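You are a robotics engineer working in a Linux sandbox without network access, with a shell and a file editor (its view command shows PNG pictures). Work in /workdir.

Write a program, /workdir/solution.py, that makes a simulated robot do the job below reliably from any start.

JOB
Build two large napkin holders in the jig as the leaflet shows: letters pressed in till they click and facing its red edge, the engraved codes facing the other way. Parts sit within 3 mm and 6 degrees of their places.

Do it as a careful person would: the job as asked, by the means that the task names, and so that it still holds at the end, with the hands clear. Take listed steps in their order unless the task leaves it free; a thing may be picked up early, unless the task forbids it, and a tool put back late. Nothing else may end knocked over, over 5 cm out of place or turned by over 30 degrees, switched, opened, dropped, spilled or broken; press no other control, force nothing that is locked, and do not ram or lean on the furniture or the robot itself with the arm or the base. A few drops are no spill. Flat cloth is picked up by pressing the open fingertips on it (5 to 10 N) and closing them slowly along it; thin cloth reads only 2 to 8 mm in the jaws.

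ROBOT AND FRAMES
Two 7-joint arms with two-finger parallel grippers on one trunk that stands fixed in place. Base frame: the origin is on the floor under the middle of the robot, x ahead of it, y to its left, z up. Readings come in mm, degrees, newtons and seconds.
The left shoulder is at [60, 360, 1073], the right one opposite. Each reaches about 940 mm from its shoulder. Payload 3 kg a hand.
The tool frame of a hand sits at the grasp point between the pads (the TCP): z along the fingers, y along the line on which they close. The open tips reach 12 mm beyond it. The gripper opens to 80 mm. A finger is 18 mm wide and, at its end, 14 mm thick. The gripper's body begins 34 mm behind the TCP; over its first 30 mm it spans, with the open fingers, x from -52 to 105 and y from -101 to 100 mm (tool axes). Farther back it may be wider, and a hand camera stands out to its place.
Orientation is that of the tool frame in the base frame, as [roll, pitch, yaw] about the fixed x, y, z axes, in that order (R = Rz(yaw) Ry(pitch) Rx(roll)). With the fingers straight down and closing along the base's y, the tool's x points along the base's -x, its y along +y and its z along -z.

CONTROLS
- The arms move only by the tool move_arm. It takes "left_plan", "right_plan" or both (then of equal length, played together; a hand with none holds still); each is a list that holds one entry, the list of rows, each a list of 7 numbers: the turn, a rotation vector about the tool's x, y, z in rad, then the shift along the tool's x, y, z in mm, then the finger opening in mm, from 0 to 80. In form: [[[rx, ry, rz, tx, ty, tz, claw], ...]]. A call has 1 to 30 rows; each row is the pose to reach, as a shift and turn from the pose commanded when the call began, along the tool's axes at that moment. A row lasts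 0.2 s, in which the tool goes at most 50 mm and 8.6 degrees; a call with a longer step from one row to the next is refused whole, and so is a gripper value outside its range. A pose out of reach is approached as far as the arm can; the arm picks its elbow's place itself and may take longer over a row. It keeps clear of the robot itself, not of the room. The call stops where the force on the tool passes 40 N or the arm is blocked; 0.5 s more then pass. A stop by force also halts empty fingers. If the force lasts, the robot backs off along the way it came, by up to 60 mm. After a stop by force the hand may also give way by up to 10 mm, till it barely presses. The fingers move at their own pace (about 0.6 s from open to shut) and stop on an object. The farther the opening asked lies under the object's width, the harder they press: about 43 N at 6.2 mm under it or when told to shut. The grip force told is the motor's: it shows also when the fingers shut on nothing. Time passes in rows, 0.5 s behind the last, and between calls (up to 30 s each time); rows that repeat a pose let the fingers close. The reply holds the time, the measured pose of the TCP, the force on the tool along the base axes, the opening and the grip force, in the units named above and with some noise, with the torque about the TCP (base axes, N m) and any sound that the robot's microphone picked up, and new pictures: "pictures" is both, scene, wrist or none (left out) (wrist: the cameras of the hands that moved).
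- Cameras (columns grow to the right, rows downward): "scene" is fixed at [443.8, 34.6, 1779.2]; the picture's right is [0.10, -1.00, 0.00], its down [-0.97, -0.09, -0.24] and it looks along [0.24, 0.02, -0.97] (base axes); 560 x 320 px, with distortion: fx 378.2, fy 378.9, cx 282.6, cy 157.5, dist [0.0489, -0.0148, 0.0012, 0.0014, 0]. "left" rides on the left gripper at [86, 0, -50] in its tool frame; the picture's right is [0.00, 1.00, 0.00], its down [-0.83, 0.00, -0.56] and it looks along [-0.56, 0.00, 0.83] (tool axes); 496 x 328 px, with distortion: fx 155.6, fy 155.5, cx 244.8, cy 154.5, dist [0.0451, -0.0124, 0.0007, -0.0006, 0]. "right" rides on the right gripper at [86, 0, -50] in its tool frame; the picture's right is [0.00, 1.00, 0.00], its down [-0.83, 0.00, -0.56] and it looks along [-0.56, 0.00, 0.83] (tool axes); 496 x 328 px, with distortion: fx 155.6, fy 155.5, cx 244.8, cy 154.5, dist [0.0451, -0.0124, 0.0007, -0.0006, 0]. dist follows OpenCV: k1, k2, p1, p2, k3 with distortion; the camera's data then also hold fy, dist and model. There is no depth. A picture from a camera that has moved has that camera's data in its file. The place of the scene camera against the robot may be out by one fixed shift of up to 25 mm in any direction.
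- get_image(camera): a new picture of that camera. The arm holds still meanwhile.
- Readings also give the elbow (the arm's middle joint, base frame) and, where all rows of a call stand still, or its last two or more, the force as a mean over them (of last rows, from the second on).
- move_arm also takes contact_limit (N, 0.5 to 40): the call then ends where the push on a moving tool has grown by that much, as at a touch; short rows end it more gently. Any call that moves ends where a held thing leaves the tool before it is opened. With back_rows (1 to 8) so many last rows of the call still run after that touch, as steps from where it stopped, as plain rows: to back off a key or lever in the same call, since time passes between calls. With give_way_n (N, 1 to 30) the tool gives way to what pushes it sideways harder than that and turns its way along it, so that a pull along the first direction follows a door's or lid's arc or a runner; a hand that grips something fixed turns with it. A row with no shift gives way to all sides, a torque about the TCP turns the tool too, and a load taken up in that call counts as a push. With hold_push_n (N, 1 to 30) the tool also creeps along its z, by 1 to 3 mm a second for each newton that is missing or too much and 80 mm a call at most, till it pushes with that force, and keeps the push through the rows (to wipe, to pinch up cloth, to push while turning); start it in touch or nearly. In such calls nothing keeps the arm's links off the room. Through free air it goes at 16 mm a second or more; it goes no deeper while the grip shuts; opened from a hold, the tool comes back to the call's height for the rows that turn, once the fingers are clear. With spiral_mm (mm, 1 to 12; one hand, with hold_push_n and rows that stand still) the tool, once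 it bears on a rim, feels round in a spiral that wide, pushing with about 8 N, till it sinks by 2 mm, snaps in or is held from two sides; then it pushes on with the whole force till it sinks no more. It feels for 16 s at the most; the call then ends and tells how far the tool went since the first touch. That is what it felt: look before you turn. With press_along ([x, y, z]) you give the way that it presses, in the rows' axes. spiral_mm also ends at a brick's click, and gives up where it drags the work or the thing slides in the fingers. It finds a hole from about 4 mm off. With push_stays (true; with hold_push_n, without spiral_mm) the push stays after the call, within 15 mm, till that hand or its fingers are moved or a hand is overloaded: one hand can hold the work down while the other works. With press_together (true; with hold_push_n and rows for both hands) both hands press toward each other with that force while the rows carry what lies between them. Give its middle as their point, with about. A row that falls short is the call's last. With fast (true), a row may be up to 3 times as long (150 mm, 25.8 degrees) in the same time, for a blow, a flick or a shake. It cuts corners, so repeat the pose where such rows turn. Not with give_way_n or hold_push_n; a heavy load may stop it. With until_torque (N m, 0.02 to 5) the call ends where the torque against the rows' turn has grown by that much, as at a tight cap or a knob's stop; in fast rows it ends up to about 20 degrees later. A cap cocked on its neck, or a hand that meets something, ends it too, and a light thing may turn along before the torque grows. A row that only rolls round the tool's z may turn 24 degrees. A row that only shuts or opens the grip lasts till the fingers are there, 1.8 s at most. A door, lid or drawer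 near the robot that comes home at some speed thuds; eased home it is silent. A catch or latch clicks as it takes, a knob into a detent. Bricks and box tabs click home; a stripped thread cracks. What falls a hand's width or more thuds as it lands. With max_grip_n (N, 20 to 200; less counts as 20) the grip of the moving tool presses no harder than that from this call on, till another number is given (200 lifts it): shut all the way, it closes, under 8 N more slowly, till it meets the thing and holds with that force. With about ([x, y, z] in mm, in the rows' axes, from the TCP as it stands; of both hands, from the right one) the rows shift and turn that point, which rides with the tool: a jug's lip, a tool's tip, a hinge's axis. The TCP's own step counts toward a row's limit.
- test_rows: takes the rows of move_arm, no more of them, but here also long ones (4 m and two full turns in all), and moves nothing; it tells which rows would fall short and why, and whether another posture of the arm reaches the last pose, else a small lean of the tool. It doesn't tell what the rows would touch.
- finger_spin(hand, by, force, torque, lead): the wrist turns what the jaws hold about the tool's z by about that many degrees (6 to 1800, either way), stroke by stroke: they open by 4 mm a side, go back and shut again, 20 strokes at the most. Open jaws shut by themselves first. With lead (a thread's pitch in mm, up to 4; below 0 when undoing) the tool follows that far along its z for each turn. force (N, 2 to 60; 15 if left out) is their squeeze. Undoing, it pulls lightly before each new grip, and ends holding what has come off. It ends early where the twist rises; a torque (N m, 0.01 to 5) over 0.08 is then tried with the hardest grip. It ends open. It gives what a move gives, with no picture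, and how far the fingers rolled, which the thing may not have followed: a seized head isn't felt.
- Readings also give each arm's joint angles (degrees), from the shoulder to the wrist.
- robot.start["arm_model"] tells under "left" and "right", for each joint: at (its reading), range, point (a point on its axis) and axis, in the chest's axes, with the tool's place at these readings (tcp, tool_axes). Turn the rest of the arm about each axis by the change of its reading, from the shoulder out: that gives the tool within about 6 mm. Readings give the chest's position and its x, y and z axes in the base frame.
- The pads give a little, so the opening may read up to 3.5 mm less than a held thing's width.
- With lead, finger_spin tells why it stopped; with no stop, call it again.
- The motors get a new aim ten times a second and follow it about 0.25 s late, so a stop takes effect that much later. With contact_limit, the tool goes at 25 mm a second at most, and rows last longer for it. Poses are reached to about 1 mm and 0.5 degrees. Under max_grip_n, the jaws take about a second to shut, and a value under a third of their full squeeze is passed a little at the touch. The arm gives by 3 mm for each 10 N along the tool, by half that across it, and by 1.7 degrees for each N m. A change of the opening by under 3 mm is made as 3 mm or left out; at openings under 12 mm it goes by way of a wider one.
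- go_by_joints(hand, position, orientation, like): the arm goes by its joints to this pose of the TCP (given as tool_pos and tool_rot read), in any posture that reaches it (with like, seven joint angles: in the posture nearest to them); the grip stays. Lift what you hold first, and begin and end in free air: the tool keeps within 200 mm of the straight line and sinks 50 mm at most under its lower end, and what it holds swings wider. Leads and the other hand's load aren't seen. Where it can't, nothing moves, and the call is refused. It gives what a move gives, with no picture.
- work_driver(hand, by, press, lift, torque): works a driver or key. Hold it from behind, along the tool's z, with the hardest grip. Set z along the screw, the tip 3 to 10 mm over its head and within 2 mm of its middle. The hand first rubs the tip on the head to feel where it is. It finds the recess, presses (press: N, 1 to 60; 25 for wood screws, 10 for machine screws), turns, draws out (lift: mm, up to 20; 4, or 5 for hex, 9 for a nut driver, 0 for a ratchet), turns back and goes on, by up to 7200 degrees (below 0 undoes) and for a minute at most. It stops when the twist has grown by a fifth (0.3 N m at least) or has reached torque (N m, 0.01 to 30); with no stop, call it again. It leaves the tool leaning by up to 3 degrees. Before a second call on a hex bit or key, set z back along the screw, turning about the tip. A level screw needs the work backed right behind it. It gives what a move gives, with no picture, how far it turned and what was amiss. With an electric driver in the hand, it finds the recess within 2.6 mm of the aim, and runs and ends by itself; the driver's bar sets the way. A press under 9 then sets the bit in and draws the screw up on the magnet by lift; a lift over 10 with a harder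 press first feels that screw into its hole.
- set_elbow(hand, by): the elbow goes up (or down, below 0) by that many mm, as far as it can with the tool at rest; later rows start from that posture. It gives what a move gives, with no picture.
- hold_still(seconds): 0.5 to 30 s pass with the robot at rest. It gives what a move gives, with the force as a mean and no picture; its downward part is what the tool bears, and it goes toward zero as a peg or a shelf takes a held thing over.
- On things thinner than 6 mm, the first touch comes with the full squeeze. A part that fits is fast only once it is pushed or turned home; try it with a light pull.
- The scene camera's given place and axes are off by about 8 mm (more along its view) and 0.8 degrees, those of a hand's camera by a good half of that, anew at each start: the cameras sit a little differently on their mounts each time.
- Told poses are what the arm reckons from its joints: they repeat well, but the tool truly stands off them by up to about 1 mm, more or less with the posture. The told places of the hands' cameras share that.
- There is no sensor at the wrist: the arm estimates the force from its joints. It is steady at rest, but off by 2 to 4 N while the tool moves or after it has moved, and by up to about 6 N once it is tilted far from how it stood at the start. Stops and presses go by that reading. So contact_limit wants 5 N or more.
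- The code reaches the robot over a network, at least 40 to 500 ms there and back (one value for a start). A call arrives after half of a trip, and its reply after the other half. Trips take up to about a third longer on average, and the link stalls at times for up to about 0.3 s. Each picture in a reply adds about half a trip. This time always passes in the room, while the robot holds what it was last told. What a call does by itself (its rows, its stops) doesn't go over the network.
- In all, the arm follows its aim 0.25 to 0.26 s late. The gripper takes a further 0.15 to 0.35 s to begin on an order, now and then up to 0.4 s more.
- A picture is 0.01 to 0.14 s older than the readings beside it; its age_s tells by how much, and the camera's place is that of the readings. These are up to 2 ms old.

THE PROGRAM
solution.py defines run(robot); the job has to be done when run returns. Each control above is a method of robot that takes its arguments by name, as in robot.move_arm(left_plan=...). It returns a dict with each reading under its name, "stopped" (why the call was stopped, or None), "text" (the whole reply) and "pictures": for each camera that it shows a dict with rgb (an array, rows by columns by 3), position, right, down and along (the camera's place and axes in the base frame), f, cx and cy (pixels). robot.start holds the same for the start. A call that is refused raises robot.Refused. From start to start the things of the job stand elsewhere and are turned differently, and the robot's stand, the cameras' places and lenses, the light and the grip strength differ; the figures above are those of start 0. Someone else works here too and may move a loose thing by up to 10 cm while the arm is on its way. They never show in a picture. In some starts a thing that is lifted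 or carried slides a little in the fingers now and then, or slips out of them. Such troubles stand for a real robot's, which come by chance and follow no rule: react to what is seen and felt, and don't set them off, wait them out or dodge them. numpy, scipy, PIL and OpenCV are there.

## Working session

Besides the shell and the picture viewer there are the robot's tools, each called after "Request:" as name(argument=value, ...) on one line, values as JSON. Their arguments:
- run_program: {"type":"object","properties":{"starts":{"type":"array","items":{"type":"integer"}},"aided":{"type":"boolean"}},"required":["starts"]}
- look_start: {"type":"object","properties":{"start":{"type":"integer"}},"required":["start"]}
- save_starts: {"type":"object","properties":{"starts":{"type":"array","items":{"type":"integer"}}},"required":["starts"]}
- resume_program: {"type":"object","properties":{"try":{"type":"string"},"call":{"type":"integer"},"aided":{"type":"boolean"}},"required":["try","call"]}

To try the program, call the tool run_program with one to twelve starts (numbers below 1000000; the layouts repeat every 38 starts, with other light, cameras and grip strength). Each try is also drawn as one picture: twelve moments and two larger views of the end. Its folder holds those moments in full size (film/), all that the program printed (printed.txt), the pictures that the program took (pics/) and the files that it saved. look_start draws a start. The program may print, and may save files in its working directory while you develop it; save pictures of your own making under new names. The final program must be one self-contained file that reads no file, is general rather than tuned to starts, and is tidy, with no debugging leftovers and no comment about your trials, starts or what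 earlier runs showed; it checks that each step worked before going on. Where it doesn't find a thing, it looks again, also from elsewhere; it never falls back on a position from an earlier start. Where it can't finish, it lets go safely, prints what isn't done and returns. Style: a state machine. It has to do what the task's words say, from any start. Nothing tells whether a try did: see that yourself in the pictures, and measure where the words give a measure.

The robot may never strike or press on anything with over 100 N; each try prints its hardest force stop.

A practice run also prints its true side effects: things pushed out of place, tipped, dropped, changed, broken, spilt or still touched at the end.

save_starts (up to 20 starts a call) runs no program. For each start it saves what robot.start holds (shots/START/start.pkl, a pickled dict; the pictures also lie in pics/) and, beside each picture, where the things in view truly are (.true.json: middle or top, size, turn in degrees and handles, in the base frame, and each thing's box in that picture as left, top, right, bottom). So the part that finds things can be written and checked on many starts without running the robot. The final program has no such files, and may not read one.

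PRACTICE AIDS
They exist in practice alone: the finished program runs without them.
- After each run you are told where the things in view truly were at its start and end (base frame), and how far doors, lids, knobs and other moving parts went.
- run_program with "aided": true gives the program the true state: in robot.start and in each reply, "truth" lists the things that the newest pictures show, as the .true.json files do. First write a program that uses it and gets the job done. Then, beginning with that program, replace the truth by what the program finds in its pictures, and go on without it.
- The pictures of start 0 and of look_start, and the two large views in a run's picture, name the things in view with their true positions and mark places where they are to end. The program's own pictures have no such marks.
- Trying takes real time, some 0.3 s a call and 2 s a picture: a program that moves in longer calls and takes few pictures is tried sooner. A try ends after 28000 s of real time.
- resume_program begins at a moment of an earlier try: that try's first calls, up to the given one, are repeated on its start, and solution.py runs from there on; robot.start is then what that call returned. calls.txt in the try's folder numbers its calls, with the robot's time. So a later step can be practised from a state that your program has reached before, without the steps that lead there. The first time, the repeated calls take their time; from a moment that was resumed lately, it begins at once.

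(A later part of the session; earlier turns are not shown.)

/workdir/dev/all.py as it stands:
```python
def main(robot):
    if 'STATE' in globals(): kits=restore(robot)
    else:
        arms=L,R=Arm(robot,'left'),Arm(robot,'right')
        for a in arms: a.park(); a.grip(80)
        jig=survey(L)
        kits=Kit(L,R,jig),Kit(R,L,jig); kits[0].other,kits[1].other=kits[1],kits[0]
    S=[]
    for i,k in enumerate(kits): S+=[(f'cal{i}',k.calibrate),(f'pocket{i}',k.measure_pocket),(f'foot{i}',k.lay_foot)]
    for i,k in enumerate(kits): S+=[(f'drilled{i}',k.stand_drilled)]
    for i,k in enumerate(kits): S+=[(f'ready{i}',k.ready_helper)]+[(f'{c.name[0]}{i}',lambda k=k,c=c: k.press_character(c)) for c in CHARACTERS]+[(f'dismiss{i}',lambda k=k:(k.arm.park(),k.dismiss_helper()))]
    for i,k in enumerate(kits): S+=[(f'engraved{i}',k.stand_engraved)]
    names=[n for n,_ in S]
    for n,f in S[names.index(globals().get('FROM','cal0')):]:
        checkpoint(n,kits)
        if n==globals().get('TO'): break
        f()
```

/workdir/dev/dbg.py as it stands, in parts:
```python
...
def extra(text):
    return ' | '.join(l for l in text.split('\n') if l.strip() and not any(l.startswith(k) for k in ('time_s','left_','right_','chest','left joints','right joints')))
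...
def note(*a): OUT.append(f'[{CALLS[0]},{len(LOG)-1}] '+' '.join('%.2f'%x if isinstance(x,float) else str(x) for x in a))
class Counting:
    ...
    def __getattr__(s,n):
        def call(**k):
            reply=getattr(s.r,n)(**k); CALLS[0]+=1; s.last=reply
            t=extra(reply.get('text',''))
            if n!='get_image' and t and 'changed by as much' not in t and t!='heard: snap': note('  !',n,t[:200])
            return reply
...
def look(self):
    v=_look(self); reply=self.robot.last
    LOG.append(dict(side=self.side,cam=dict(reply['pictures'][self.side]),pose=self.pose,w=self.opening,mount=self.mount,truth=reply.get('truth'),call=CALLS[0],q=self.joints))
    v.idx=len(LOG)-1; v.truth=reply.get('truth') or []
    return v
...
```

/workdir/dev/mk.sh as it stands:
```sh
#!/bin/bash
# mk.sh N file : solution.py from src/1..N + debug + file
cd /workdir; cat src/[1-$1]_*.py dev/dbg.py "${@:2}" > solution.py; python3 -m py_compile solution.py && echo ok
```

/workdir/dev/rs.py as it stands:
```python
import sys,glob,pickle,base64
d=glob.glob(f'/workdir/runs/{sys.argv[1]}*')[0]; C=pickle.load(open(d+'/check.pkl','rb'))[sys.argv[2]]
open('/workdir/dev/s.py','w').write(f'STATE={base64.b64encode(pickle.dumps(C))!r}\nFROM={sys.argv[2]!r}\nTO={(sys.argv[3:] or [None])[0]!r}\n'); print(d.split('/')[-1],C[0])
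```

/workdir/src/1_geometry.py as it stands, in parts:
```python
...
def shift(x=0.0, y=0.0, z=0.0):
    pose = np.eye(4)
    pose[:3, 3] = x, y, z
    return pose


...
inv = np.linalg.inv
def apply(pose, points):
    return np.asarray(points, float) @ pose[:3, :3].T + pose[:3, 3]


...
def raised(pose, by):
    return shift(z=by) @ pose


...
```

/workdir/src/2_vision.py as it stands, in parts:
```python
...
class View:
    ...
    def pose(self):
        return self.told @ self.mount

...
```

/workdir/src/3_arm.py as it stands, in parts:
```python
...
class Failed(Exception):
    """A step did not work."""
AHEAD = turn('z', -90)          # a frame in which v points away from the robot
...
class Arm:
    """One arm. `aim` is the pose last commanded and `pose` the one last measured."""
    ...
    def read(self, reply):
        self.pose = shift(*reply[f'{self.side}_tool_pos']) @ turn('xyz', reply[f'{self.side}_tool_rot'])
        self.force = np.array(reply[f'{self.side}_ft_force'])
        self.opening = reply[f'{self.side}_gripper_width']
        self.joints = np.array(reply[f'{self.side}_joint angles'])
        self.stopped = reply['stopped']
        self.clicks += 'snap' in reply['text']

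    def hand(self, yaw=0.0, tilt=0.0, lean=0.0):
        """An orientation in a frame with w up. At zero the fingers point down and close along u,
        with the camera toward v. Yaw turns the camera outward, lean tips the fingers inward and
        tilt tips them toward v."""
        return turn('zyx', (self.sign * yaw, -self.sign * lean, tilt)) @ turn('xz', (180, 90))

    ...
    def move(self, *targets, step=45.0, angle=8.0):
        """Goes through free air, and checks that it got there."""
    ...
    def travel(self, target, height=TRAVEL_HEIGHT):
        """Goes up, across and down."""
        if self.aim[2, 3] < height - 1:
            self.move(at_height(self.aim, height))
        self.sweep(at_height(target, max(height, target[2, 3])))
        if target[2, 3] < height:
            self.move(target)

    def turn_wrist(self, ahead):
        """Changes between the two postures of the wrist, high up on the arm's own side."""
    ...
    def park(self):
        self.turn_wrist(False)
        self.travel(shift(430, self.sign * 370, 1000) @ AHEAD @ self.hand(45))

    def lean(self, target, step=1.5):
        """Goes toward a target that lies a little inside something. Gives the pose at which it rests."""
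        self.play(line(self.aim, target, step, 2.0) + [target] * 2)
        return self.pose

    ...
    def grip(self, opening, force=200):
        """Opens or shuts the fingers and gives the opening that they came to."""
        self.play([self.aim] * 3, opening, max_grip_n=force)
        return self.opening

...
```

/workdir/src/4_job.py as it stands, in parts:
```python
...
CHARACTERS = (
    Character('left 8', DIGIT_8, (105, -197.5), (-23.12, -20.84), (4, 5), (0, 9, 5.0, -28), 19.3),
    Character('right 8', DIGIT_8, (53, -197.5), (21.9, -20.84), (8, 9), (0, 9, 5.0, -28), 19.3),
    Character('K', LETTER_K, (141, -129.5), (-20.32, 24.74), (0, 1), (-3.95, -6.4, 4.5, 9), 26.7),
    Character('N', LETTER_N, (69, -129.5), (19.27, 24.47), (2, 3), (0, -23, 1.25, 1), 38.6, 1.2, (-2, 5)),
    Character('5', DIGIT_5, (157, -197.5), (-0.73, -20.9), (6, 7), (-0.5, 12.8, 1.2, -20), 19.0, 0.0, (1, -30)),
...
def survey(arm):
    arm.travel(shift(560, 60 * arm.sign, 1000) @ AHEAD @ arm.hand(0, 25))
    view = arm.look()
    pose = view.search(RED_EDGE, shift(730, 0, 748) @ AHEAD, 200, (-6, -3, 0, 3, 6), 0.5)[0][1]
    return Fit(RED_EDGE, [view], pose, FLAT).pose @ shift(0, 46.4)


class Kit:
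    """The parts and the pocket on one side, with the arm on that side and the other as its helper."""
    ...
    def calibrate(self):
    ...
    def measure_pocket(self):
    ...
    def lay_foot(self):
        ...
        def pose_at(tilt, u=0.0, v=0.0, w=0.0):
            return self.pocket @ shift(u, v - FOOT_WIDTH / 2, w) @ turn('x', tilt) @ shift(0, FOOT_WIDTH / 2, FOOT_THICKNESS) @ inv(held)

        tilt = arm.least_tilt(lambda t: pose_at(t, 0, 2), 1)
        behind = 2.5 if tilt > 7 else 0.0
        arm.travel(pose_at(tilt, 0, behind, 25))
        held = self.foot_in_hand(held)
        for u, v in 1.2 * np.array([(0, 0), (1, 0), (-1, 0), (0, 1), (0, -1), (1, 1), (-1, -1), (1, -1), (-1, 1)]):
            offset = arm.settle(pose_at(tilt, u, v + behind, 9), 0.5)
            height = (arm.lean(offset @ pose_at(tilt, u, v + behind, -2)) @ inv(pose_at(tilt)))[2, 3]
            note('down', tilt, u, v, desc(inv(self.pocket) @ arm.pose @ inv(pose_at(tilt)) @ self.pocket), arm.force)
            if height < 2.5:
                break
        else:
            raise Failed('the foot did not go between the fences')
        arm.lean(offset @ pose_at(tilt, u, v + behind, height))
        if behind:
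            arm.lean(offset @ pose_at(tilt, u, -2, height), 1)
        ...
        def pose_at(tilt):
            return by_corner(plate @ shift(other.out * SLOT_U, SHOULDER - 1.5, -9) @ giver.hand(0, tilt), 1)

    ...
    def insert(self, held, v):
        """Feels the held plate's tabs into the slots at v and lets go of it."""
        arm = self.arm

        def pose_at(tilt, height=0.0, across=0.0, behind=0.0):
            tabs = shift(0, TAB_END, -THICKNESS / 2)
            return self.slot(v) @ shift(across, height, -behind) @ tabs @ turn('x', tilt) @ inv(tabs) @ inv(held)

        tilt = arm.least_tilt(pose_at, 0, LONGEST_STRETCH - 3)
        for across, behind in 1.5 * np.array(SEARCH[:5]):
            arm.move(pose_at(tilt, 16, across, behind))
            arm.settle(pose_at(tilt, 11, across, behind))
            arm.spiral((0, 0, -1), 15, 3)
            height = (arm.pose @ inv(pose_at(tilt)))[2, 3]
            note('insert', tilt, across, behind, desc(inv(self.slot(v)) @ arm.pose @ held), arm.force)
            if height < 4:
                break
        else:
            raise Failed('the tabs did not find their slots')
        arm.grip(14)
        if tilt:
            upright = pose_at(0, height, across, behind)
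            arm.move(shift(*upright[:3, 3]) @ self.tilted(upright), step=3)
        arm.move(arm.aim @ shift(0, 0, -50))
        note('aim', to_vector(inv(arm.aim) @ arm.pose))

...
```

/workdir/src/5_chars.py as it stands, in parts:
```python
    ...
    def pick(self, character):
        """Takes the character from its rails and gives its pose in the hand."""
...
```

Request:
run_program(starts=[36,17,5,11], aided=true)

```text
start 36: the program ran to its end; ended at 602 s after 319 calls; force stops 0; side effects: none; picture: runs/037_start36/film.png
truly, at the start (base frame, mm): large slotted foot middle [505.0, 270.0, 758.0], turned -90.0 degrees; large engraved plate middle [595.0, 270.0, 804.0], turned -90.0 degrees; large drilled plate middle [728.0, 270.0, 797.0], turned -90.0 degrees; large slotted foot middle [505.0, -360.0, 758.0], turned -90.0 degrees; large engraved plate middle [595.0, -360.0, 804.0], turned -90.0 degrees; large drilled plate middle [728.0, -360.0, 797.0], turned -90.0 degrees; large letter k middle [576.0, 96.0, 755.0], turned -90.0 degrees; large letter n middle [576.0, 24.0, 755.0], turned -90.0 degrees; large digit eight middle [508.0, 60.0, 755.0], turned -90.0 degrees; large digit five middle [508.0, 112.0, 755.0], turned -90.0 degrees; large digit eight middle [508.0, 8.0, 755.0], turned -90.0 degrees; large letter k middle [576.0, -186.0, 755.0], turned -90.0 degrees; large letter n middle [576.0, -114.0, 755.0], turned -90.0 degrees; large digit eight middle [508.0, -98.0, 755.0], turned -90.0 degrees; large digit five middle [508.0, -202.0, 755.0], turned -90.0 degrees; large digit eight middle [508.0, -150.0, 755.0], turned -90.0 degrees
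truly, at the end (base frame, mm): large slotted foot middle [706.0, 50.0, 753.0], turned -90.0 degrees; large engraved plate middle [595.0, 270.0, 804.0], turned -90.0 degrees; large drilled plate middle [676.0, -139.0, 806.0], turned -90.0 degrees; large slotted foot middle [706.0, -139.0, 756.0], turned -90.0 degrees; large engraved plate middle [595.0, -360.0, 804.0], turned -90.0 degrees; large drilled plate middle [683.0, 50.0, 805.0], turned -90.0 degrees; large letter k middle [576.0, 96.0, 755.0], turned -90.0 degrees; large letter n middle [576.0, 24.0, 755.0], turned -90.0 degrees; large digit eight middle [680.0, 73.0, 785.0], turned -90.0 degrees; large digit five middle [508.0, 112.0, 755.0], turned -90.0 degrees; large digit eight middle [780.0, 4.0, 761.0], turned 127.0 degrees; large letter k middle [576.0, -186.0, 755.0], turned -90.0 degrees; large letter n middle [576.0, -114.0, 755.0], turned -90.0 degrees; large digit eight middle [508.0, -98.0, 755.0], turned -90.0 degrees; large digit five middle [508.0, -202.0, 755.0], turned -90.0 degrees; large digit eight middle [508.0, -150.0, 755.0], turned -90.0 degrees
[315,57] grip [-0.   -0.   -0.1  -0.2  -0.14 -0.1 ] 17.60
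[319,57]   ! go_by_joints heard: thud | stopped (left hand): the held thing left the tool; the commanded pose is now the measured one
[319,57] FAILED the left arm was stopped (stopped (left hand): the held thing left the tool; the commanded pose is now the measured one)

start 17: the program ran to its end; ended at 1079 s after 557 calls; force stops 0; side effects: nh sign04 is still touched; nh plate1 is still touched; picture: runs/037_start17/film.png
truly, at the start (base frame, mm): large slotted foot middle [655.0, 370.0, 758.0], turned -90.0 degrees; large engraved plate middle [745.0, 370.0, 804.0], turned -90.0 degrees; large drilled plate middle [878.0, 370.0, 797.0], turned -90.0 degrees; large slotted foot middle [655.0, -260.0, 758.0], turned -90.0 degrees; large engraved plate middle [745.0, -260.0, 804.0], turned -90.0 degrees; large drilled plate middle [878.0, -260.0, 797.0], turned -90.0 degrees; large letter k middle [726.0, 196.0, 755.0], turned -90.0 degrees; large letter n middle [726.0, 124.0, 755.0], turned -90.0 degrees; large digit eight middle [658.0, 160.0, 755.0], turned -90.0 degrees; large digit five middle [658.0, 212.0, 755.0], turned -90.0 degrees; large digit eight middle [658.0, 108.0, 755.0], turned -90.0 degrees; large letter k middle [726.0, -86.0, 755.0], turned -90.0 degrees; large letter n middle [726.0, -14.0, 755.0], turned -90.0 degrees; large digit eight middle [658.0, 2.0, 755.0], turned -90.0 degrees; large digit five middle [658.0, -102.0, 755.0], turned -90.0 degrees; large digit eight middle [658.0, -50.0, 755.0], turned -90.0 degrees
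truly, at the end (base frame, mm): large slotted foot middle [856.0, 151.0, 753.0], turned -90.0 degrees; large engraved plate middle [745.0, 370.0, 804.0], turned -90.0 degrees; large drilled plate middle [832.0, -41.0, 805.0], turned -90.0 degrees; large slotted foot middle [855.0, -41.0, 753.0], turned -90.0 degrees; large engraved plate middle [745.0, -260.0, 804.0], turned -90.0 degrees; large drilled plate middle [833.0, 151.0, 806.0], turned -90.0 degrees; large letter k middle [726.0, 196.0, 755.0], turned -90.0 degrees; large letter n middle [726.0, 124.0, 755.0], turned -90.0 degrees; large digit eight middle [830.0, 174.0, 785.0], turned -90.0 degrees; large digit five middle [658.0, 212.0, 755.0], turned -90.0 degrees; large digit eight middle [825.0, 127.0, 784.0], turned -89.0 degrees; large letter n middle [726.0, -14.0, 755.0], turned -90.0 degrees; napkin holder leaflet middle [1122.0, -26.0, 873.0], turned -99.0 degrees
[557,103] plate [ 1.23  0.15  0.13 -0.5   1.88 -0.38] 4 0.62
[557,103] entry -0.80 0.80 8.06 8.39 16.60
[557,103] FAILED the right 8 did not find its holes

start 5: the program ran to its end; ended at 286 s after 159 calls; force stops 0; side effects: none; picture: runs/037_start5/film.png
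truly, at the start (base frame, mm): large slotted foot middle [505.0, 420.0, 758.0], turned -90.0 degrees; large engraved plate middle [595.0, 420.0, 804.0], turned -90.0 degrees; large drilled plate middle [728.0, 420.0, 797.0], turned -90.0 degrees; large slotted foot middle [505.0, -210.0, 758.0], turned -90.0 degrees; large engraved plate middle [595.0, -210.0, 804.0], turned -90.0 degrees; large drilled plate middle [727.0, -210.0, 797.0], turned -90.0 degrees; large letter k middle [576.0, 246.0, 755.0], turned -90.0 degrees; large letter n middle [576.0, 174.0, 755.0], turned -90.0 degrees; large digit eight middle [508.0, 210.0, 755.0], turned -90.0 degrees; large digit five middle [508.0, 262.0, 755.0], turned -90.0 degrees; large digit eight middle [508.0, 158.0, 755.0], turned -90.0 degrees; large letter k middle [576.0, -36.0, 755.0], turned -90.0 degrees; large letter n middle [576.0, 36.0, 755.0], turned -90.0 degrees; large digit eight middle [508.0, 52.0, 755.0], turned -90.0 degrees; large digit five middle [508.0, -52.0, 755.0], turned -90.0 degrees; large digit eight middle [508.0, 0.0, 755.0], turned -90.0 degrees
truly, at the end (base frame, mm): large slotted foot middle [705.0, 200.0, 753.0], turned -90.0 degrees; large engraved plate middle [595.0, 420.0, 804.0], turned -90.0 degrees; large drilled plate middle [728.0, 420.0, 797.0], turned -90.0 degrees; large slotted foot middle [705.0, 10.0, 753.0], turned -90.0 degrees; large engraved plate middle [595.0, -210.0, 804.0], turned -90.0 degrees; large drilled plate middle [726.0, -210.0, 797.0], turned -90.0 degrees; large letter k middle [576.0, 246.0, 755.0], turned -90.0 degrees; large letter n middle [576.0, 174.0, 755.0], turned -90.0 degrees; large digit eight middle [508.0, 210.0, 755.0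], turned -90.0 degrees; large digit five middle [508.0, 262.0, 755.0], turned -90.0 degrees; large digit eight middle [508.0, 158.0, 755.0], turned -90.0 degrees; large letter k middle [576.0, -36.0, 755.0], turned -90.0 degrees; large letter n middle [576.0, 36.0, 755.0], turned -90.0 degrees; large digit eight middle [508.0, 52.0, 755.0], turned -90.0 degrees; large digit five middle [508.0, -52.0, 755.0], turned -90.0 degrees; large digit eight middle [508.0, 0.0, 755.0], turned -90.0 degrees
[159,37]   ! move_arm stopped in row 2 (right hand): the held thing left the tool; the commanded pose is now the measured one
[159,37] MOVE FAILED target [ 670.67 -251.67  822.56  180.      0.      0.07] at [ 671.  -252.1  822.7 -179.9   -0.1    0. ] q [  37.2   37.1  -28.1  110.3   26.9   39.  -187.4]
[159,37] FAILED the right arm did not get to its pose (stopped in row 2 (right hand): the held thing left the tool; the commanded pose is now the measured one)

start 11: the program ran to its end; ended at 544 s after 259 calls; force stops 0; side effects: nh sign02 on the floor; picture: runs/037_start11/film.png
truly, at the start (base frame, mm): large slotted foot middle [605.0, 220.0, 758.0], turned -90.0 degrees; large engraved plate middle [695.0, 220.0, 804.0], turned -90.0 degrees; large drilled plate middle [828.0, 220.0, 797.0], turned -90.0 degrees; large slotted foot middle [605.0, -410.0, 758.0], turned -90.0 degrees; large engraved plate middle [695.0, -410.0, 804.0], turned -90.0 degrees; large drilled plate middle [828.0, -410.0, 797.0], turned -90.0 degrees; large letter k middle [676.0, 46.0, 755.0], turned -90.0 degrees; large letter n middle [676.0, -26.0, 755.0], turned -90.0 degrees; large digit eight middle [608.0, 10.0, 755.0], turned -90.0 degrees; large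 digit five middle [608.0, 62.0, 755.0], turned -90.0 degrees; large digit eight middle [608.0, -42.0, 755.0], turned -90.0 degrees; large letter k middle [676.0, -236.0, 755.0], turned -90.0 degrees; large letter n middle [676.0, -164.0, 755.0], turned -90.0 degrees; large digit eight middle [608.0, -148.0, 755.0], turned -90.0 degrees; large digit five middle [608.0, -252.0, 755.0], turned -90.0 degrees; large digit eight middle [608.0, -200.0, 755.0], turned -90.0 degrees
truly, at the end (base frame, mm): large slotted foot middle [804.0, -1.0, 753.0], turned -90.0 degrees; large engraved plate middle [695.0, 220.0, 804.0], turned -90.0 degrees; large drilled plate middle [725.0, -189.0, 762.0], turned -90.0 degrees; large slotted foot middle [805.0, -189.0, 753.0], turned -90.0 degrees; large engraved plate middle [695.0, -410.0, 804.0], turned -90.0 degrees; large drilled plate middle [782.0, -1.0, 805.0], turned -90.0 degrees; large letter k middle [676.0, 46.0, 755.0], turned -90.0 degrees; large letter n middle [676.0, -26.0, 755.0], turned -90.0 degrees; large digit eight middle [180.0, 168.0, 89.0], turned 109.0 degrees; large digit five middle [608.0, 62.0, 755.0], turned -90.0 degrees; large digit eight middle [608.0, -42.0, 755.0], turned -90.0 degrees; large letter k middle [676.0, -236.0, 756.0], turned -90.0 degrees; large letter n middle [676.0, -164.0, 756.0], turned -90.0 degrees; large digit eight middle [608.0, -148.0, 755.0], turned -90.0 degrees; large digit five middle [608.0, -252.0, 755.0], turned -90.0 degrees; large digit eight middle [608.0, -200.0, 755.0], turned -90.0 degrees
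[255,50] grip [-0.   -0.    0.02 -0.34  0.27 -0.2 ] 17.60
[259,50]   ! go_by_joints heard: thud | stopped (left hand): the held thing left the tool; the commanded pose is now the measured one
[259,50] FAILED the left arm was stopped (stopped (left hand): the held thing left the tool; the commanded pose is now the measured one)
```

```bash
cd /workdir; for s in 36 17 5 11; do echo "#### $s"; grep -v -E "held|find|mount|pocket|== (cal|foot|dril)" runs/037_start$s/notes.txt | cut -c1-200; done
```

```text
#### 36
[61,17] down 1.00 0.00 0.00 [ 0.03 -0.25  1.08 -0.28  0.22 -0.16] [-3.1 -0.5  8. ]
[63,17] down 1.00 1.20 0.00 [ 0.15 -0.06  2.92 -0.38 -0.18  0.01] [-1.6  2.1 11.2]
[65,17] down 1.00 -1.20 0.00 [-0.57 -0.25  0.78 -0.28  0.22 -0.16] [-2.4  0.5  8.1]
[67,17] down 1.00 0.00 1.20 [-0.01  1.18  5.01  0.75 -0.    0.02] [-9.2  2.7 15.7]
[130,35] down 1.00 0.00 0.00 [-0.35 -0.34  1.51 -0.56  0.09 -0.04] [-4.7  1.2  8.5]
[132,35] down 1.00 1.20 0.00 [ 0.66 -0.43  1.51 -0.56  0.09 -0.14] [-4.   2.5  8.4]
[136,35] down 1.00 -1.20 0.00 [-0.47  0.04  1.92 -0.38  0.2  -0.31] [-1.4 -0.1  7.1]
[140,35] down 1.00 0.00 1.20 [-0.13  1.56  5.92  0.85  0.04  0.24] [-9.4 -0.9 16.1]
[180,41] plate [-0.34  0.21 -0.51  0.17  0.97 -0.13] 0.53 10 foot [-1.2  -0.62 -0.64  0.04  0.    0.31] 0.51
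[184,41] insert 0.00 0.00 0.00 [ 0.9   0.44  1.96  0.13 -0.55  0.07] [-0.4  1.6  3.4]
[186,41] aim [ 0.04  0.   -0.08  0.6   0.22  0.02]
[187,42] standing [ -0.24 -25.43  47.09  90.25  -0.03   0.06] 0.63 10 0.23
[226,47] plate [-0.11 -0.45 -0.7  -0.63 -0.88 -0.24] 0.39 9 foot [ 0.45  0.82  1.27 -0.01  0.08 -0.22] 0.51
[230,47] insert 0.00 0.00 0.00 [-0.55 -1.64 -2.4  -0.34 -0.23 -0.56] [-2.2 -0.1  0. ]
[232,47] aim [ 0.    0.    0.    0.95 -0.13 -0.12]
[233,48] standing [  0.26 -28.61  48.52  93.42   0.17   0.03] 0.56 10 0.30
[240,48] == ready0
[244,48] == l0
[250,50] left 8 [-0.15  0.73  0.09  0.44 -0.01  0.07] 0.90 0.87
[252,50] touch -0.15 [-4.2  2.3  7.1]
[257,50] grip [ 0.1  -0.09 -0.02 -0.17  0.15  0.08] 17.80
[264,51] plate [-0.3   0.16  0.06  0.7   1.66  0.34] 8 0.68
[268,52] plate [-0.93  0.28  0.08  0.66  1.49 -0.25] 9 0.57
[272,54] plate [-0.16  0.32  0.06  0.59  1.32  0.32] 9 0.66
[284,54] push -0 -0 0 1 2 3 1 4 5 7 w 2.00  
[285,55] plate [-1.06 -0.17 -0.07 -0.17  1.38 -1.21] 6 0.56
[285,55] entry 0.00 0.00 4.44 5.83 17.80
[289,55] push 10 14 17 19 w -4.00 click 
[298,55] == r0
[304,57] right 8 [-0.14  0.58 -0.26  0.29 -0.05  0.24] 0.88 0.85
[306,57] touch 0.10 [-4.4  3.1 10. ]
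[315,57] grip [-0.   -0.   -0.1  -0.2  -0.14 -0.1 ] 17.60
#### 17
[62,17] down 6.50 0.00 0.00 [ 0.61  0.52  1.04 -0.33  0.19 -0.11] [0.8 2.6 5.7]
[65,17] down 6.50 1.20 0.00 [ 0.58  0.05  0.91 -0.22  0.58 -0.18] [0.4 3.6 6.8]
[69,17] down 6.50 -1.20 0.00 [-0.5   0.02  0.77 -0.34 -0.11 -0.01] [-0.2  1.4  7.8]
[71,17] down 6.50 0.00 1.20 [-0.2   1.16  0.98 -0.25 -0.11  0.02] [0.1 2.5 5.1]
[73,17] down 6.50 0.00 -1.20 [-0.13 -0.46  0.87 -0.05 -0.02  0.19] [3.2 2.3 2.7]
[138,35] down 15.50 0.00 0.00 [ 0.02  2.71  2.8  -0.12 -0.14 -0.26] [ 0.6 -0.6  8.2]
[140,35] down 15.50 1.20 0.00 [ 0.57  2.92  3.15  0.15 -0.01 -0.25] [2.2 1.  6.7]
[142,35] fence [ 0.65 -0.6   3.37  0.34  0.02 -0.22] [5.  1.4 5.1]
[143,35] fence [ 0.66 -0.68  3.35  0.15 -0.01 -0.25] [2.  0.  2.3]
[182,41] plate [ 0.51  1.81 -0.73 -0.18  0.03  0.49] 0.47 10 foot [-1.33  1.6  -0.12  0.08  0.01  0.21] 0.45
[185,41] insert 0.00 0.00 0.00 [-0.63  0.1  -2.51 -0.51 -0.1  -0.16] [ 2.1  4.7 -0.3]
[192,41]   ! move_arm the left tool went since the first touch: [1.6, 3.4, -0.4]
[192,41] insert 0.00 0.00 1.50 [-2.47 -0.06 -4.56 -0.26  1.57  0.24] [-3.2  1.4  6.9]
[197,41] insert 0.00 0.00 -1.50 [ 0.83 -1.04 -1.83 -0.42  0.76  0.14] [3.2 3.4 2.7]
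[204,41]   ! move_arm the left tool went since the first touch: [2.6, 3.4, -0.5]
[204,41] insert 0.00 1.50 0.00 [-2.36 -0.98 -3.3  -0.26  0.47  0.43] [-1.2  1.3  7.4]
[206,41] aim [-0.14 -0.23  0.2   4.24 -0.27  2.43]
[207,42] standing [ -0.17 -26.4   47.28  90.25  -0.22   1.71] 0.69 10 0.26
[246,47] plate [-0.79  1.72 -1.12  0.13  0.15 -0.19] 0.52 9 foot [ 1.65  0.37  1.24 -0.01 -0.12 -0.16] 0.48
[249,47]   ! move_arm the right tool went since the first touch: [-0.6, 2.8, -0.5]
[249,47] insert 0.00 0.00 0.00 [-2.75  8.9   0.38  0.01  0.14  0.06] [ 0.6 -1.6  7.4]
[258,47]   ! move_arm the right tool went since the first touch: [-0.6, 3.0, -0.8]
[258,47] insert 0.00 0.00 1.50 [-2.59  7.79 -1.66  0.18 -0.58  0.06] [ 0.6 -2.5  7.3]
[262,47]   ! move_arm the right tool went since the first touch: [-4.1, -0.6, -0.6]
[262,47] insert 0.00 0.00 -1.50 [ 0.57 -1.61  5.11  0.76  0.12  0.25] [ 5.4 -0.1  6.3]
[264,47] aim [ 0.   -0.04  0.13  2.75  2.36  3.24]
[265,48] standing [  2.15 -26.32  49.52  90.24  -0.08  -0.36] 0.60 10 0.30
[272,48] == ready0
[276,48] == l0
[282,50] left 8 [ 1.09  0.71  0.38  0.09  0.06 -0.1 ] 0.92 0.92
[284,50] touch -0.86 [-1.3  0.4  4.4]
[289,50] grip [ 0.   -0.    0.03  0.23 -0.31  0.2 ] 17.60
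[296,51] plate [ 0.79  0.31  0.17  0.12  1.77 -1.44] 10 0.59
[300,52] plate [ 3.22  0.13  0.01 -0.52  1.97  1.61] 9 0.69
[304,54] plate [ 1.4   0.13 -0.01 -0.63  1.98  0.16] 9 0.71
[312,54] push 0 2 0 0 4 7 w 6.00  
[313,55] plate [ 0.78 -0.08 -0.04 -0.62  1.86 -0.47] 5 0.64
[313,55] entry 0.00 0.00 7.68 8.17 17.60
[316,57] plate [ 0.88 -0.14 -0.01 -0.5   2.13 -0.04] 9 0.70
[325,57] push 0 0 1 1 3 7 w 6.00  
[326,58] plate [ 0.35 -0.36  0.01 -0.33  1.82 -0.55] 5 0.62
[326,58] entry 0.00 0.80 7.81 8.22 17.50
[329,60] plate [ 0.74 -0.32 -0.04 -0.57  2.09 -0.31] 9 0.70
[337,60] push -1 0 1 3 4 6 w 6.00  
[338,61] plate [ 0.55 -0.23 -0.1  -0.55  1.91 -0.6 ] 7 0.62
[338,61] entry 0.00 -0.80 7.97 8.15 17.50
[341,63] plate [ 0.67 -0.24  0.01 -0.61  2.18 -0.23] 9 0.72
[350,63] push 2 1 2 2 3 7 w 6.00  
[351,64] plate [ 0.07 -0.31 -0.21 -0.71  1.78 -0.57] 6 0.62
[351,64] entry 0.80 0.00 8.11 8.26 17.50
[354,66] plate [ 0.47 -0.35 -0.   -0.59  2.11 -0.26] 9 0.74
[363,66] push 2 0 2 4 5 8 w 6.00  
[364,67] plate [ 0.19 -0.33 -0.04 -0.51  1.7  -0.85] 5 0.64
[364,67] entry -0.80 0.00 8.12 8.61 17.50
[367,69] plate [ 0.71 -0.29 -0.03 -0.45  2.27 -0.02] 9 0.72
[377,69] push -2 -1 0 0 2 5 8 w 5.00  
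[378,70] plate [ 0.09 -0.34 -0.08 -0.64  1.78 -0.86] 6 0.64
[378,70] entry 0.80 0.80 7.64 8.28 17.50
[381,72] plate [ 0.53 -0.3  -0.03 -0.63  1.98 -0.2 ] 9 0.69
[391,72] push 1 2 0 0 2 3 6 8 w 4.00  
[392,73] plate [ 0.38 -0.2  -0.04 -0.44  1.9  -0.55] 4 0.59
[392,73] entry -0.80 -0.80 6.68 6.94 17.50
[396,73] push 7 10 11 14 w -2.00 click 
[405,73] == r0
[411,75] right 8 [ 1.33  0.74 -0.08  0.25 -0.03  0.1 ] 0.91 0.91
[413,75] touch -0.39 [0.4 1.9 4.3]
[420,75] grip [-0.   -0.    0.02 -0.65 -0.85 -0.7 ] 16.60
[427,76] plate [ 0.39 -0.54  0.02  0.06  2.05 -0.32] 7 0.74
[433,78] plate [ 0.22 -0.42  0.01 -0.22  2.11 -0.26] 7 0.62
[444,78] push 2 1 2 4 3 4 8 w 5.00  
[445,79] plate [ 0.62  0.3  -0.23 -0.04  2.35 -0.78] 3 0.54
[445,79] entry 0.00 0.00 7.47 8.42 16.70
[448,81] plate [ 1.48  0.16 -0.07 -0.22  2.17  0.18] 7 0.59
[460,81] push 0 0 0 2 4 6 10 w 5.00  
[461,82] plate [ 0.65  0.18 -0.   -0.08  2.01 -0.8 ] 4 0.61
[461,82] entry 0.00 0.80 7.60 8.30 16.60
[464,84] plate [ 1.33  0.11 -0.02 -0.37  2.1   0.07] 7 0.65
[474,84] push 1 2 3 4 5 8 w 6.00  
[475,85] plate [ 0.86  0.17  0.06 -0.45  2.25 -0.68] 4 0.56
[475,85] entry 0.00 -0.80 7.80 8.40 16.60
[478,87] plate [ 1.17  0.17  0.01 -0.65  2.15 -0.11] 7 0.63
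[488,87] push 2 3 1 3 4 6 w 6.00  
[489,88] plate [ 0.92  0.16  0.26 -0.52  2.01 -0.51] 3 0.59
[489,88] entry 0.80 0.00 8.03 8.33 16.60
[492,90] plate [ 1.25  0.15 -0.02 -0.65  2.27  0.13] 7 0.66
[503,90] push 0 0 0 0 3 5 8 w 5.00  
[504,91] plate [ 2.13  0.52  0.31  0.04  1.82 -0.66] 2 0.23
[504,91] entry -0.80 0.00 7.81 9.04 16.60
[507,93] plate [ 1.17  0.16  0.   -0.58  2.02  0.09] 7 0.69
[518,93] push -0 -2 -1 0 3 5 7 w 5.00  
[519,94] plate [ 1.89 -0.31 -0.4  -1.39  0.88 -1.13] 3 0.28
[519,94] entry 0.80 0.80 7.51 8.74 16.60
[522,96] plate [ 1.26  0.12 -0.02 -0.63  2.06 -0.04] 7 0.67
[531,96] push 2 2 2 3 6 8 w 6.00  
[532,97] plate [ 0.67  0.19  0.36 -0.28  1.66 -0.93] 5 0.53
[532,97] entry -0.80 -0.80 7.91 8.60 16.60
[535,99] plate [ 1.3   0.15 -0.04 -0.52  2.05  0.06] 7 0.60
[544,99] push 1 1 1 0 2 6 8 w 5.00  
[545,100] plate [ 0.69  0.47 -0.41 -0.45  2.77 -0.35] 4 0.52
[545,100] entry 0.80 -0.80 7.65 7.97 16.60
[548,102] plate [ 1.23  0.14 -0.06 -0.61  1.59 -0.07] 7 0.63
[556,102] push -1 1 1 5 6 w 7.00  
[557,103] plate [ 1.23  0.15  0.13 -0.5   1.88 -0.38] 4 0.62
[557,103] entry -0.80 0.80 8.06 8.39 16.60
#### 5
[61,17] down 1.00 0.00 0.00 [-0.38 -0.34  0.71 -0.22 -0.03 -0.01] [-1.8 -1.3  6.8]
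[64,17] down 1.00 1.20 0.00 [ 0.46 -0.04  0.79 -0.22  0.17 -0.01] [-0.5 -1.9  5.9]
[67,17] down 1.00 -1.20 0.00 [-0.5   0.05  0.64 -0.23 -0.33 -0.01] [-2.3 -1.4  6.6]
[70,17] down 1.00 0.00 1.20 [-0.08  1.02  4.41  0.72 -0.05 -0.07] [-7.6  0.3 12.1]
[135,35] down 1.00 0.00 0.00 [-0.11  0.06  0.31 -0.21  0.08  0.05] [-1.9  0.4  4.6]
[137,35] down 1.00 1.20 0.00 [ 0.75 -0.05  0.22 -0.22  0.18  0.15] [-1.3  1.2  5.4]
[140,35] down 1.00 -1.20 0.00 [-0.81 -0.11  2.41 -0.12  0.08  0.11] [-3.5 -1.4  8. ]
[142,35] down 1.00 0.00 1.20 [-0.51  1.01  2.02  0.24  0.08  0.25] [-7.2 -1.9  9. ]
[159,37] MOVE FAILED target [ 670.67 -251.67  822.56  180.      0.      0.07] at [ 671.  -252.1  822.7 -179.9   -0.1    0. ] q [  37.2   37.1  -28.1  110.3   26.9   39.  -187.4]
#### 11
[62,17] down 5.00 0.00 0.00 [ 0.14 -0.39  0.6  -0.09  0.06 -0.08] [-0.5  1.1  4.9]
[125,35] down 1.00 0.00 0.00 [-0.04  0.    0.89 -0.39  0.23  0.03] [-0.4 -0.8  6.6]
[127,35] down 1.00 1.20 0.00 [ 0.32  0.04  3.18 -0.29  0.03 -0.  ] [1.1 1.2 9. ]
[129,35] down 1.00 -1.20 0.00 [-0.71 -0.19  0.98 -0.38  0.13  0.03] [ 0.5 -1.1  6.5]
[133,35] down 1.00 0.00 1.20 [ 0.01  1.29  3.91  0.56  0.06 -0.  ] [-6.6 -2.5 10.7]
[173,41] plate [ 0.27  1.48  1.   -1.06 -0.9   1.02] 0.50 9 foot [-1.13  2.27 -0.13  0.11  0.03 -0.19] 0.47
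[176,41] insert 0.00 0.00 0.00 [-0.04 -0.28 -3.67  0.77  0.99 -0.28] [ 0.7 -0.2  2.4]
[178,41] aim [-0.    0.    0.    0.52  0.13  0.01]
[179,42] standing [ -2.3  -24.66  47.19  90.47   0.32   0.25] 0.56 10 0.25
[218,47] plate [ 0.38  1.28  0.02  0.68 -0.09  0.06] 0.31 9 foot [ 0.96 -2.56  1.05  0.02 -0.03  0.1 ] 0.48
[222,47]   ! move_arm the right tool went since the first touch: [-0.4, 2.2, -0.3]
[222,47] insert 0.00 0.00 0.00 [-2.31  7.82 -0.53  0.29  0.01  0.27] [-0.3 -6.   8.4]
[224,47] aim [-0.1   0.17  0.07  0.49  1.34  5.34]
[225,48] standing [  1.6  -33.17  55.88  88.29   3.36  11.25] 0.25 1 0.55
[232,48] == ready0
[236,48] == l0
[242,50] left 8 [ 0.49 -0.03 -0.59  0.15  0.05 -0.02] 0.77 0.81
[244,50] touch 0.06 [-2.5  1.   7.2]
[255,50] grip [-0.   -0.    0.02 -0.34  0.27 -0.2 ] 17.60
```

```bash
cd /workdir && python3 - <<'E'
p='src/4_job.py'; s=open(p).read()
s=s.replace("height = (arm.lean(offset @ pose_at(tilt, u, v + behind, -2)) @ inv(pose_at(tilt)))[2, 3]","height = (arm.lean(offset @ pose_at(tilt, u, v + behind, -2)) - pose_at(tilt))[2, 3]")
s=s.replace("height = (arm.pose @ inv(pose_at(tilt)))[2, 3]","height = (arm.pose - pose_at(tilt))[2, 3]")
open(p,'w').write(s)
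E
cat > dev/x2.py <<'E'
def inhand(a,tag,name='digit'):
    v=a.look(); t=min([t for t in v.truth if name in t['name']],key=lambda t:np.linalg.norm(np.array(t['centre'])-a.pose[:3,3]),default=None)
    note(tag,'t=%.0f'%a.robot.t,apply(inv(a.pose),t['centre']),t['yaw'],t['tilt'],a.opening,a.robot.gf[a.side])
def press(self,c):
    a=self.arm
    held=self.pick(c)
    inhand(a,'lifted')
    for k in range(3):
        a.read(a.robot.hold_still(seconds=8)); inhand(a,'still')
    a.travel(shift(560, a.sign * 270, 1030) @ AHEAD @ a.hand(0)); inhand(a,'station')
    for k in range(3):
        a.turn_wrist(True); inhand(a,'flipped')
        a.turn_wrist(False); inhand(a,'back')
    raise Failed('end')
Kit.press_character=press
E
python3 - <<'E'
p='/workdir/dev/dbg.py'; s=open(p).read()
s=s.replace("            t=extra(","            if 'time_s' in reply and n!='get_image': s.t=reply['time_s']; s.gf={h:reply[h+'_gripper_force'] for h in ('left','right')}\n            t=extra(")
open(p,'w').write(s)
E
python3 dev/rs.py 037_start36 r0; dev/mk.sh 5 dev/s.py dev/x2.py dev/all.py; tail -12 runs/037_start36/calls.txt; tail -8 runs/037_start11/calls.txt; tail -8 runs/035_start36/calls.txt;  tail -8 runs/037_start5/calls.txt
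```

```text
037_start36 298
ok
308 567.3 s move_arm
309 568.5 s move_arm
310 573.0 s move_arm
311 577.5 s move_arm
312 582.1 s move_arm
313 586.6 s move_arm
314 591.2 s move_arm
315 592.7 s move_arm
316 594.2 s move_arm
317 595.8 s move_arm
318 598.1 s move_arm
319 602.3 s go_by_joints
252 522.8 s move_arm
253 527.4 s move_arm
254 532.0 s move_arm
255 533.9 s move_arm
256 535.5 s move_arm
257 537.2 s move_arm
258 539.8 s move_arm
259 544.1 s go_by_joints
286 555.1 s move_arm
287 559.7 s move_arm
288 561.4 s move_arm
289 563.0 s move_arm
290 564.5 s move_arm
291 566.6 s move_arm
292 571.4 s go_by_joints
293 572.6 s move_arm
152 277.2 s move_arm
153 277.3 s get_image
154 279.3 s move_arm
155 280.4 s move_arm
156 282.0 s move_arm
157 283.2 s move_arm
158 284.8 s move_arm
159 286.1 s move_arm
```

Request:
resume_program(try="037_start36", call=298, aided=true)

```text
start 36: the program ran to its end; ended at 646 s after 42 calls; force stops 0; side effects: nh sign04 is still touched; picture: runs/038_start36/film.png
truly, at the start (base frame, mm): large slotted foot middle [505.0, 270.0, 758.0], turned -90.0 degrees; large engraved plate middle [595.0, 270.0, 804.0], turned -90.0 degrees; large drilled plate middle [728.0, 270.0, 797.0], turned -90.0 degrees; large slotted foot middle [505.0, -360.0, 758.0], turned -90.0 degrees; large engraved plate middle [595.0, -360.0, 804.0], turned -90.0 degrees; large drilled plate middle [728.0, -360.0, 797.0], turned -90.0 degrees; large letter k middle [576.0, 96.0, 755.0], turned -90.0 degrees; large letter n middle [576.0, 24.0, 755.0], turned -90.0 degrees; large digit eight middle [508.0, 60.0, 755.0], turned -90.0 degrees; large digit five middle [508.0, 112.0, 755.0], turned -90.0 degrees; large digit eight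 middle [508.0, 8.0, 755.0], turned -90.0 degrees; large letter k middle [576.0, -186.0, 755.0], turned -90.0 degrees; large letter n middle [576.0, -114.0, 755.0], turned -90.0 degrees; large digit eight middle [508.0, -98.0, 755.0], turned -90.0 degrees; large digit five middle [508.0, -202.0, 755.0], turned -90.0 degrees; large digit eight middle [508.0, -150.0, 755.0], turned -90.0 degrees
truly, at the end (base frame, mm): large slotted foot middle [706.0, 50.0, 753.0], turned -90.0 degrees; large engraved plate middle [595.0, 270.0, 804.0], turned -90.0 degrees; large drilled plate middle [676.0, -139.0, 806.0], turned -90.0 degrees; large slotted foot middle [706.0, -139.0, 756.0], turned -90.0 degrees; large engraved plate middle [595.0, -360.0, 804.0], turned -90.0 degrees; large drilled plate middle [683.0, 50.0, 805.0], turned -90.0 degrees; large letter k middle [576.0, 96.0, 755.0], turned -90.0 degrees; large letter n middle [576.0, 24.0, 755.0], turned -90.0 degrees; large digit eight middle [680.0, 73.0, 785.0], turned -90.0 degrees; large digit five middle [508.0, 112.0, 755.0], turned -90.0 degrees; large digit eight middle [561.0, 270.0, 1014.0], turned -91.0 degrees; large letter k middle [576.0, -186.0, 755.0], turned -90.0 degrees; large letter n middle [576.0, -114.0, 755.0], turned -90.0 degrees; large digit eight middle [508.0, -98.0, 755.0], turned -90.0 degrees; large digit five middle [508.0, -202.0, 755.0], turned -90.0 degrees; large digit eight middle [508.0, -150.0, 755.0], turned -90.0 degrees
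[337,11] flipped t=639 [ 1.08 -1.04 15.6 ] -90.00 99 17.60 31.00
[340,12] back t=645 [ 0.77  0.24 16.2 ] -91.00 30 17.60 31.30
[340,12] FAILED end
```

```bash
cd /workdir; cat $(ls -d runs/* | tail -1)/notes.txt
```

```text
[298,-1] == r0
[304,1] right 8 [-0.12  0.48 -0.2   0.33 -0.03  0.22] 0.87 0.90
[306,1] touch -0.05 [-4.2  3.   9.6]
[311,1] grip [-0.   -0.   -0.11 -0.28  0.26 -0.1 ] 17.80
[313,2] lifted t=576 [ 0.25 -0.52 15.38] -90.00 1 17.60 31.60
[315,3] still t=585 [ 0.12 -0.42 15.34] -90.00 1 17.60 31.60
[317,4] still t=594 [ 0.12 -0.42 15.34] -90.00 1 17.60 30.40
[319,5] still t=604 [ 0.12 -0.42 15.34] -90.00 2 17.60 30.70
[322,6] station t=608 [ 0.6   0.33 15.9 ] -91.00 29 17.60 31.40
[325,7] flipped t=614 [ 1.   -0.63 15.6 ] -91.00 99 17.60 31.50
[328,8] back t=620 [-0.12  0.7  15.5 ] -91.00 29 17.60 30.70
[331,9] flipped t=626 [ 0.67 -0.73 15.2 ] -90.00 100 17.60 30.90
[334,10] back t=633 [ 0.54 -0.3  16.4 ] -91.00 30 17.60 30.90
[337,11] flipped t=639 [ 1.08 -1.04 15.6 ] -90.00 99 17.60 31.00
[340,12] back t=645 [ 0.77  0.24 16.2 ] -91.00 30 17.60 31.30
[340,12] FAILED end
```

```bash
cd /workdir && for s in 36 17 5 11; do grep -E "held" runs/037_start$s/notes.txt | cut -c1-60 | paste - - - ; echo; done
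cat > dev/x3.py <<'E'
def inhand(a,tag,name):
    v=a.look(); t=min([t for t in v.truth if name in t['name']],key=lambda t:np.linalg.norm(np.array(t['centre'])-a.pose[:3,3]),default=None)
    note(tag,'t=%.0f'%a.robot.t,apply(inv(a.pose),t['centre']).round(1),t['yaw'],t['tilt'],a.opening,a.robot.gf[a.side])
def main(robot):
    arms=L,R=Arm(robot,'left'),Arm(robot,'right')
    for a in arms: a.park(); a.grip(80)
    jig=survey(L)
    k=Kit(L,R,jig); k.calibrate(); k.measure_pocket(); a=L
    for c in (CHARACTERS[2],CHARACTERS[0],CHARACTERS[1],CHARACTERS[3],CHARACTERS[4]):
        n='digit' if c.name[-1] in '58' else 'letter'
        try:
            held=k.pick(c); home=a.aim
            inhand(a,'lifted',n)
            a.travel(shift(560, a.sign * 270, 1030) @ AHEAD @ a.hand(0)); inhand(a,'station',n)
            for _ in range(2):
                a.turn_wrist(True); inhand(a,'flipped',n)
                a.turn_wrist(False); inhand(a,'back',n)
            a.travel(home); a.move(raised(home,-29),step=10); a.grip(c.width+10); a.move(home)
        except Failed as e:
            note('lost',e,a.opening,a.robot.t); inhand(a,'after',n); a.turn_wrist(False)
E
dev/mk.sh 5 dev/x3.py
```

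```text
[55,16] held [ 0.07 -1.23  0.34  0.44  0.07 -0.1 ] 0.79	[59,17] held [-0.35  0.26  0.12  0.01  0.06  0.  ] 0.78	[124,34] held [-0.04 -0.54  0.55  0.11 -0.09 -0.41] 0.95
[128,35] held [-0.14  0.01  0.25  0.05  0.07 -0.05] 0.78	[158,38] held [ 0.4  -0.7  -0.05  0.38  0.23  0.18] 0.60 7	[164,39] held [ 0.03 -0.01  0.17 -0.3  -0.25  0.02] 0.22 7
[171,40] held [ 0.21 -0.01  0.77 -0.34 -0.73  0.24] 0.10 9	[184,41]   ! move_arm the left tool went since the first tou	[204,44] held [ 0.09 -0.63 -0.59 -0.08 -0.05 -0.35] 0.49 8
[210,45] held [-0.53  0.36 -0.07 -0.1   0.03  0.08] 0.37 8	[217,46] held [ 0.32 -0.19 -0.33  0.39  0.56 -0.05] 0.66 8	[230,47]   ! move_arm the right tool went since the first to
[319,57]   ! go_by_joints heard: thud | stopped (left hand):	[319,57] FAILED the left arm was stopped (stopped (left hand	

[55,16] held [ 0.05 -2.06  1.2   1.62 -0.24 -0.35] 0.81	[59,17] held [ 0.14  0.18 -0.1   0.02  0.05 -0.07] 0.78	[130,34] held [ 0.28  0.09  0.55  0.23 -0.03  0.28] 0.76
[134,35] held [ 0.13  0.2   0.06  0.21 -0.01 -0.13] 0.89	[160,38] held [-0.42  0.72 -0.17  0.15  0.12 -0.41] 0.49 7	[166,39] held [ 0.03 -1.03 -0.9  -0.07 -0.47  0.  ] 0.37 7
[173,40] held [-0.09 -1.51 -0.5   0.37  0.18 -0.41] 0.41 7	[185,41]   ! move_arm the left tool went since the first tou	[197,41]   ! move_arm the left tool went since the first tou
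[224,44] held [-0.63 -0.21  0.23  0.27 -0.59 -0.22] 0.72 6	[230,45] held [-0.03  1.61  0.38 -0.56  0.39 -0.19] 0.56 6	[237,46] held [ 0.18 -0.47  0.8  -0.01 -0.13  0.09] 0.71 8

[55,16] held [-0.5  -2.44  0.47  0.71  0.07 -0.24] 0.87	[59,17] held [ 0.15  0.01 -0.08 -0.02  0.   -0.06] 0.74	[127,34] held [ 0.58  0.98  1.49 -0.06 -0.02 -0.4 ] 0.83
[131,35] held [-0.52 -0.3  -5.79  3.14 -4.37  0.03] 0.82	[159,37]   ! move_arm stopped in row 2 (right hand): the hel	[159,37] FAILED the right arm did not get to its pose (stopp

[55,16] held [ 0.01 -1.65  1.04  1.51 -0.04 -0.02] 0.73	[59,17] held [ 0.37 -0.1   0.12  0.11 -0.    0.08] 0.60	[119,34] held [-0.07  1.14  0.65 -0.06 -0.03  0.24] 0.87
[123,35] held [ 0.11 -0.36  0.22 -0.07  0.05 -0.03] 0.90	[151,38] held [-0.04 -0.17  0.08 -0.11 -0.09 -0.38] 0.50 7	[157,39] held [-1.15 -1.96 -0.85  0.16  0.12  0.39] 0.28 7
[164,40] held [-0.48 -1.2  -1.69  0.79  0.7  -0.74] 0.35 7	[176,41]   ! move_arm the left tool went since the first tou	[196,44] held [-0.22  0.5  -0.04  0.01 -0.54  0.07] 0.62 6
[202,45] held [ 0.31  1.47  0.41 -0.32  0.4  -0.05] 0.33 6	[209,46] held [-0.18 -0.86  1.25 -0.38 -0.14 -0.06] 0.52 7	[259,50]   ! go_by_joints heard: thud | stopped (left hand):
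[259,50] FAILED the left arm was stopped (stopped (left hand		

ok
```

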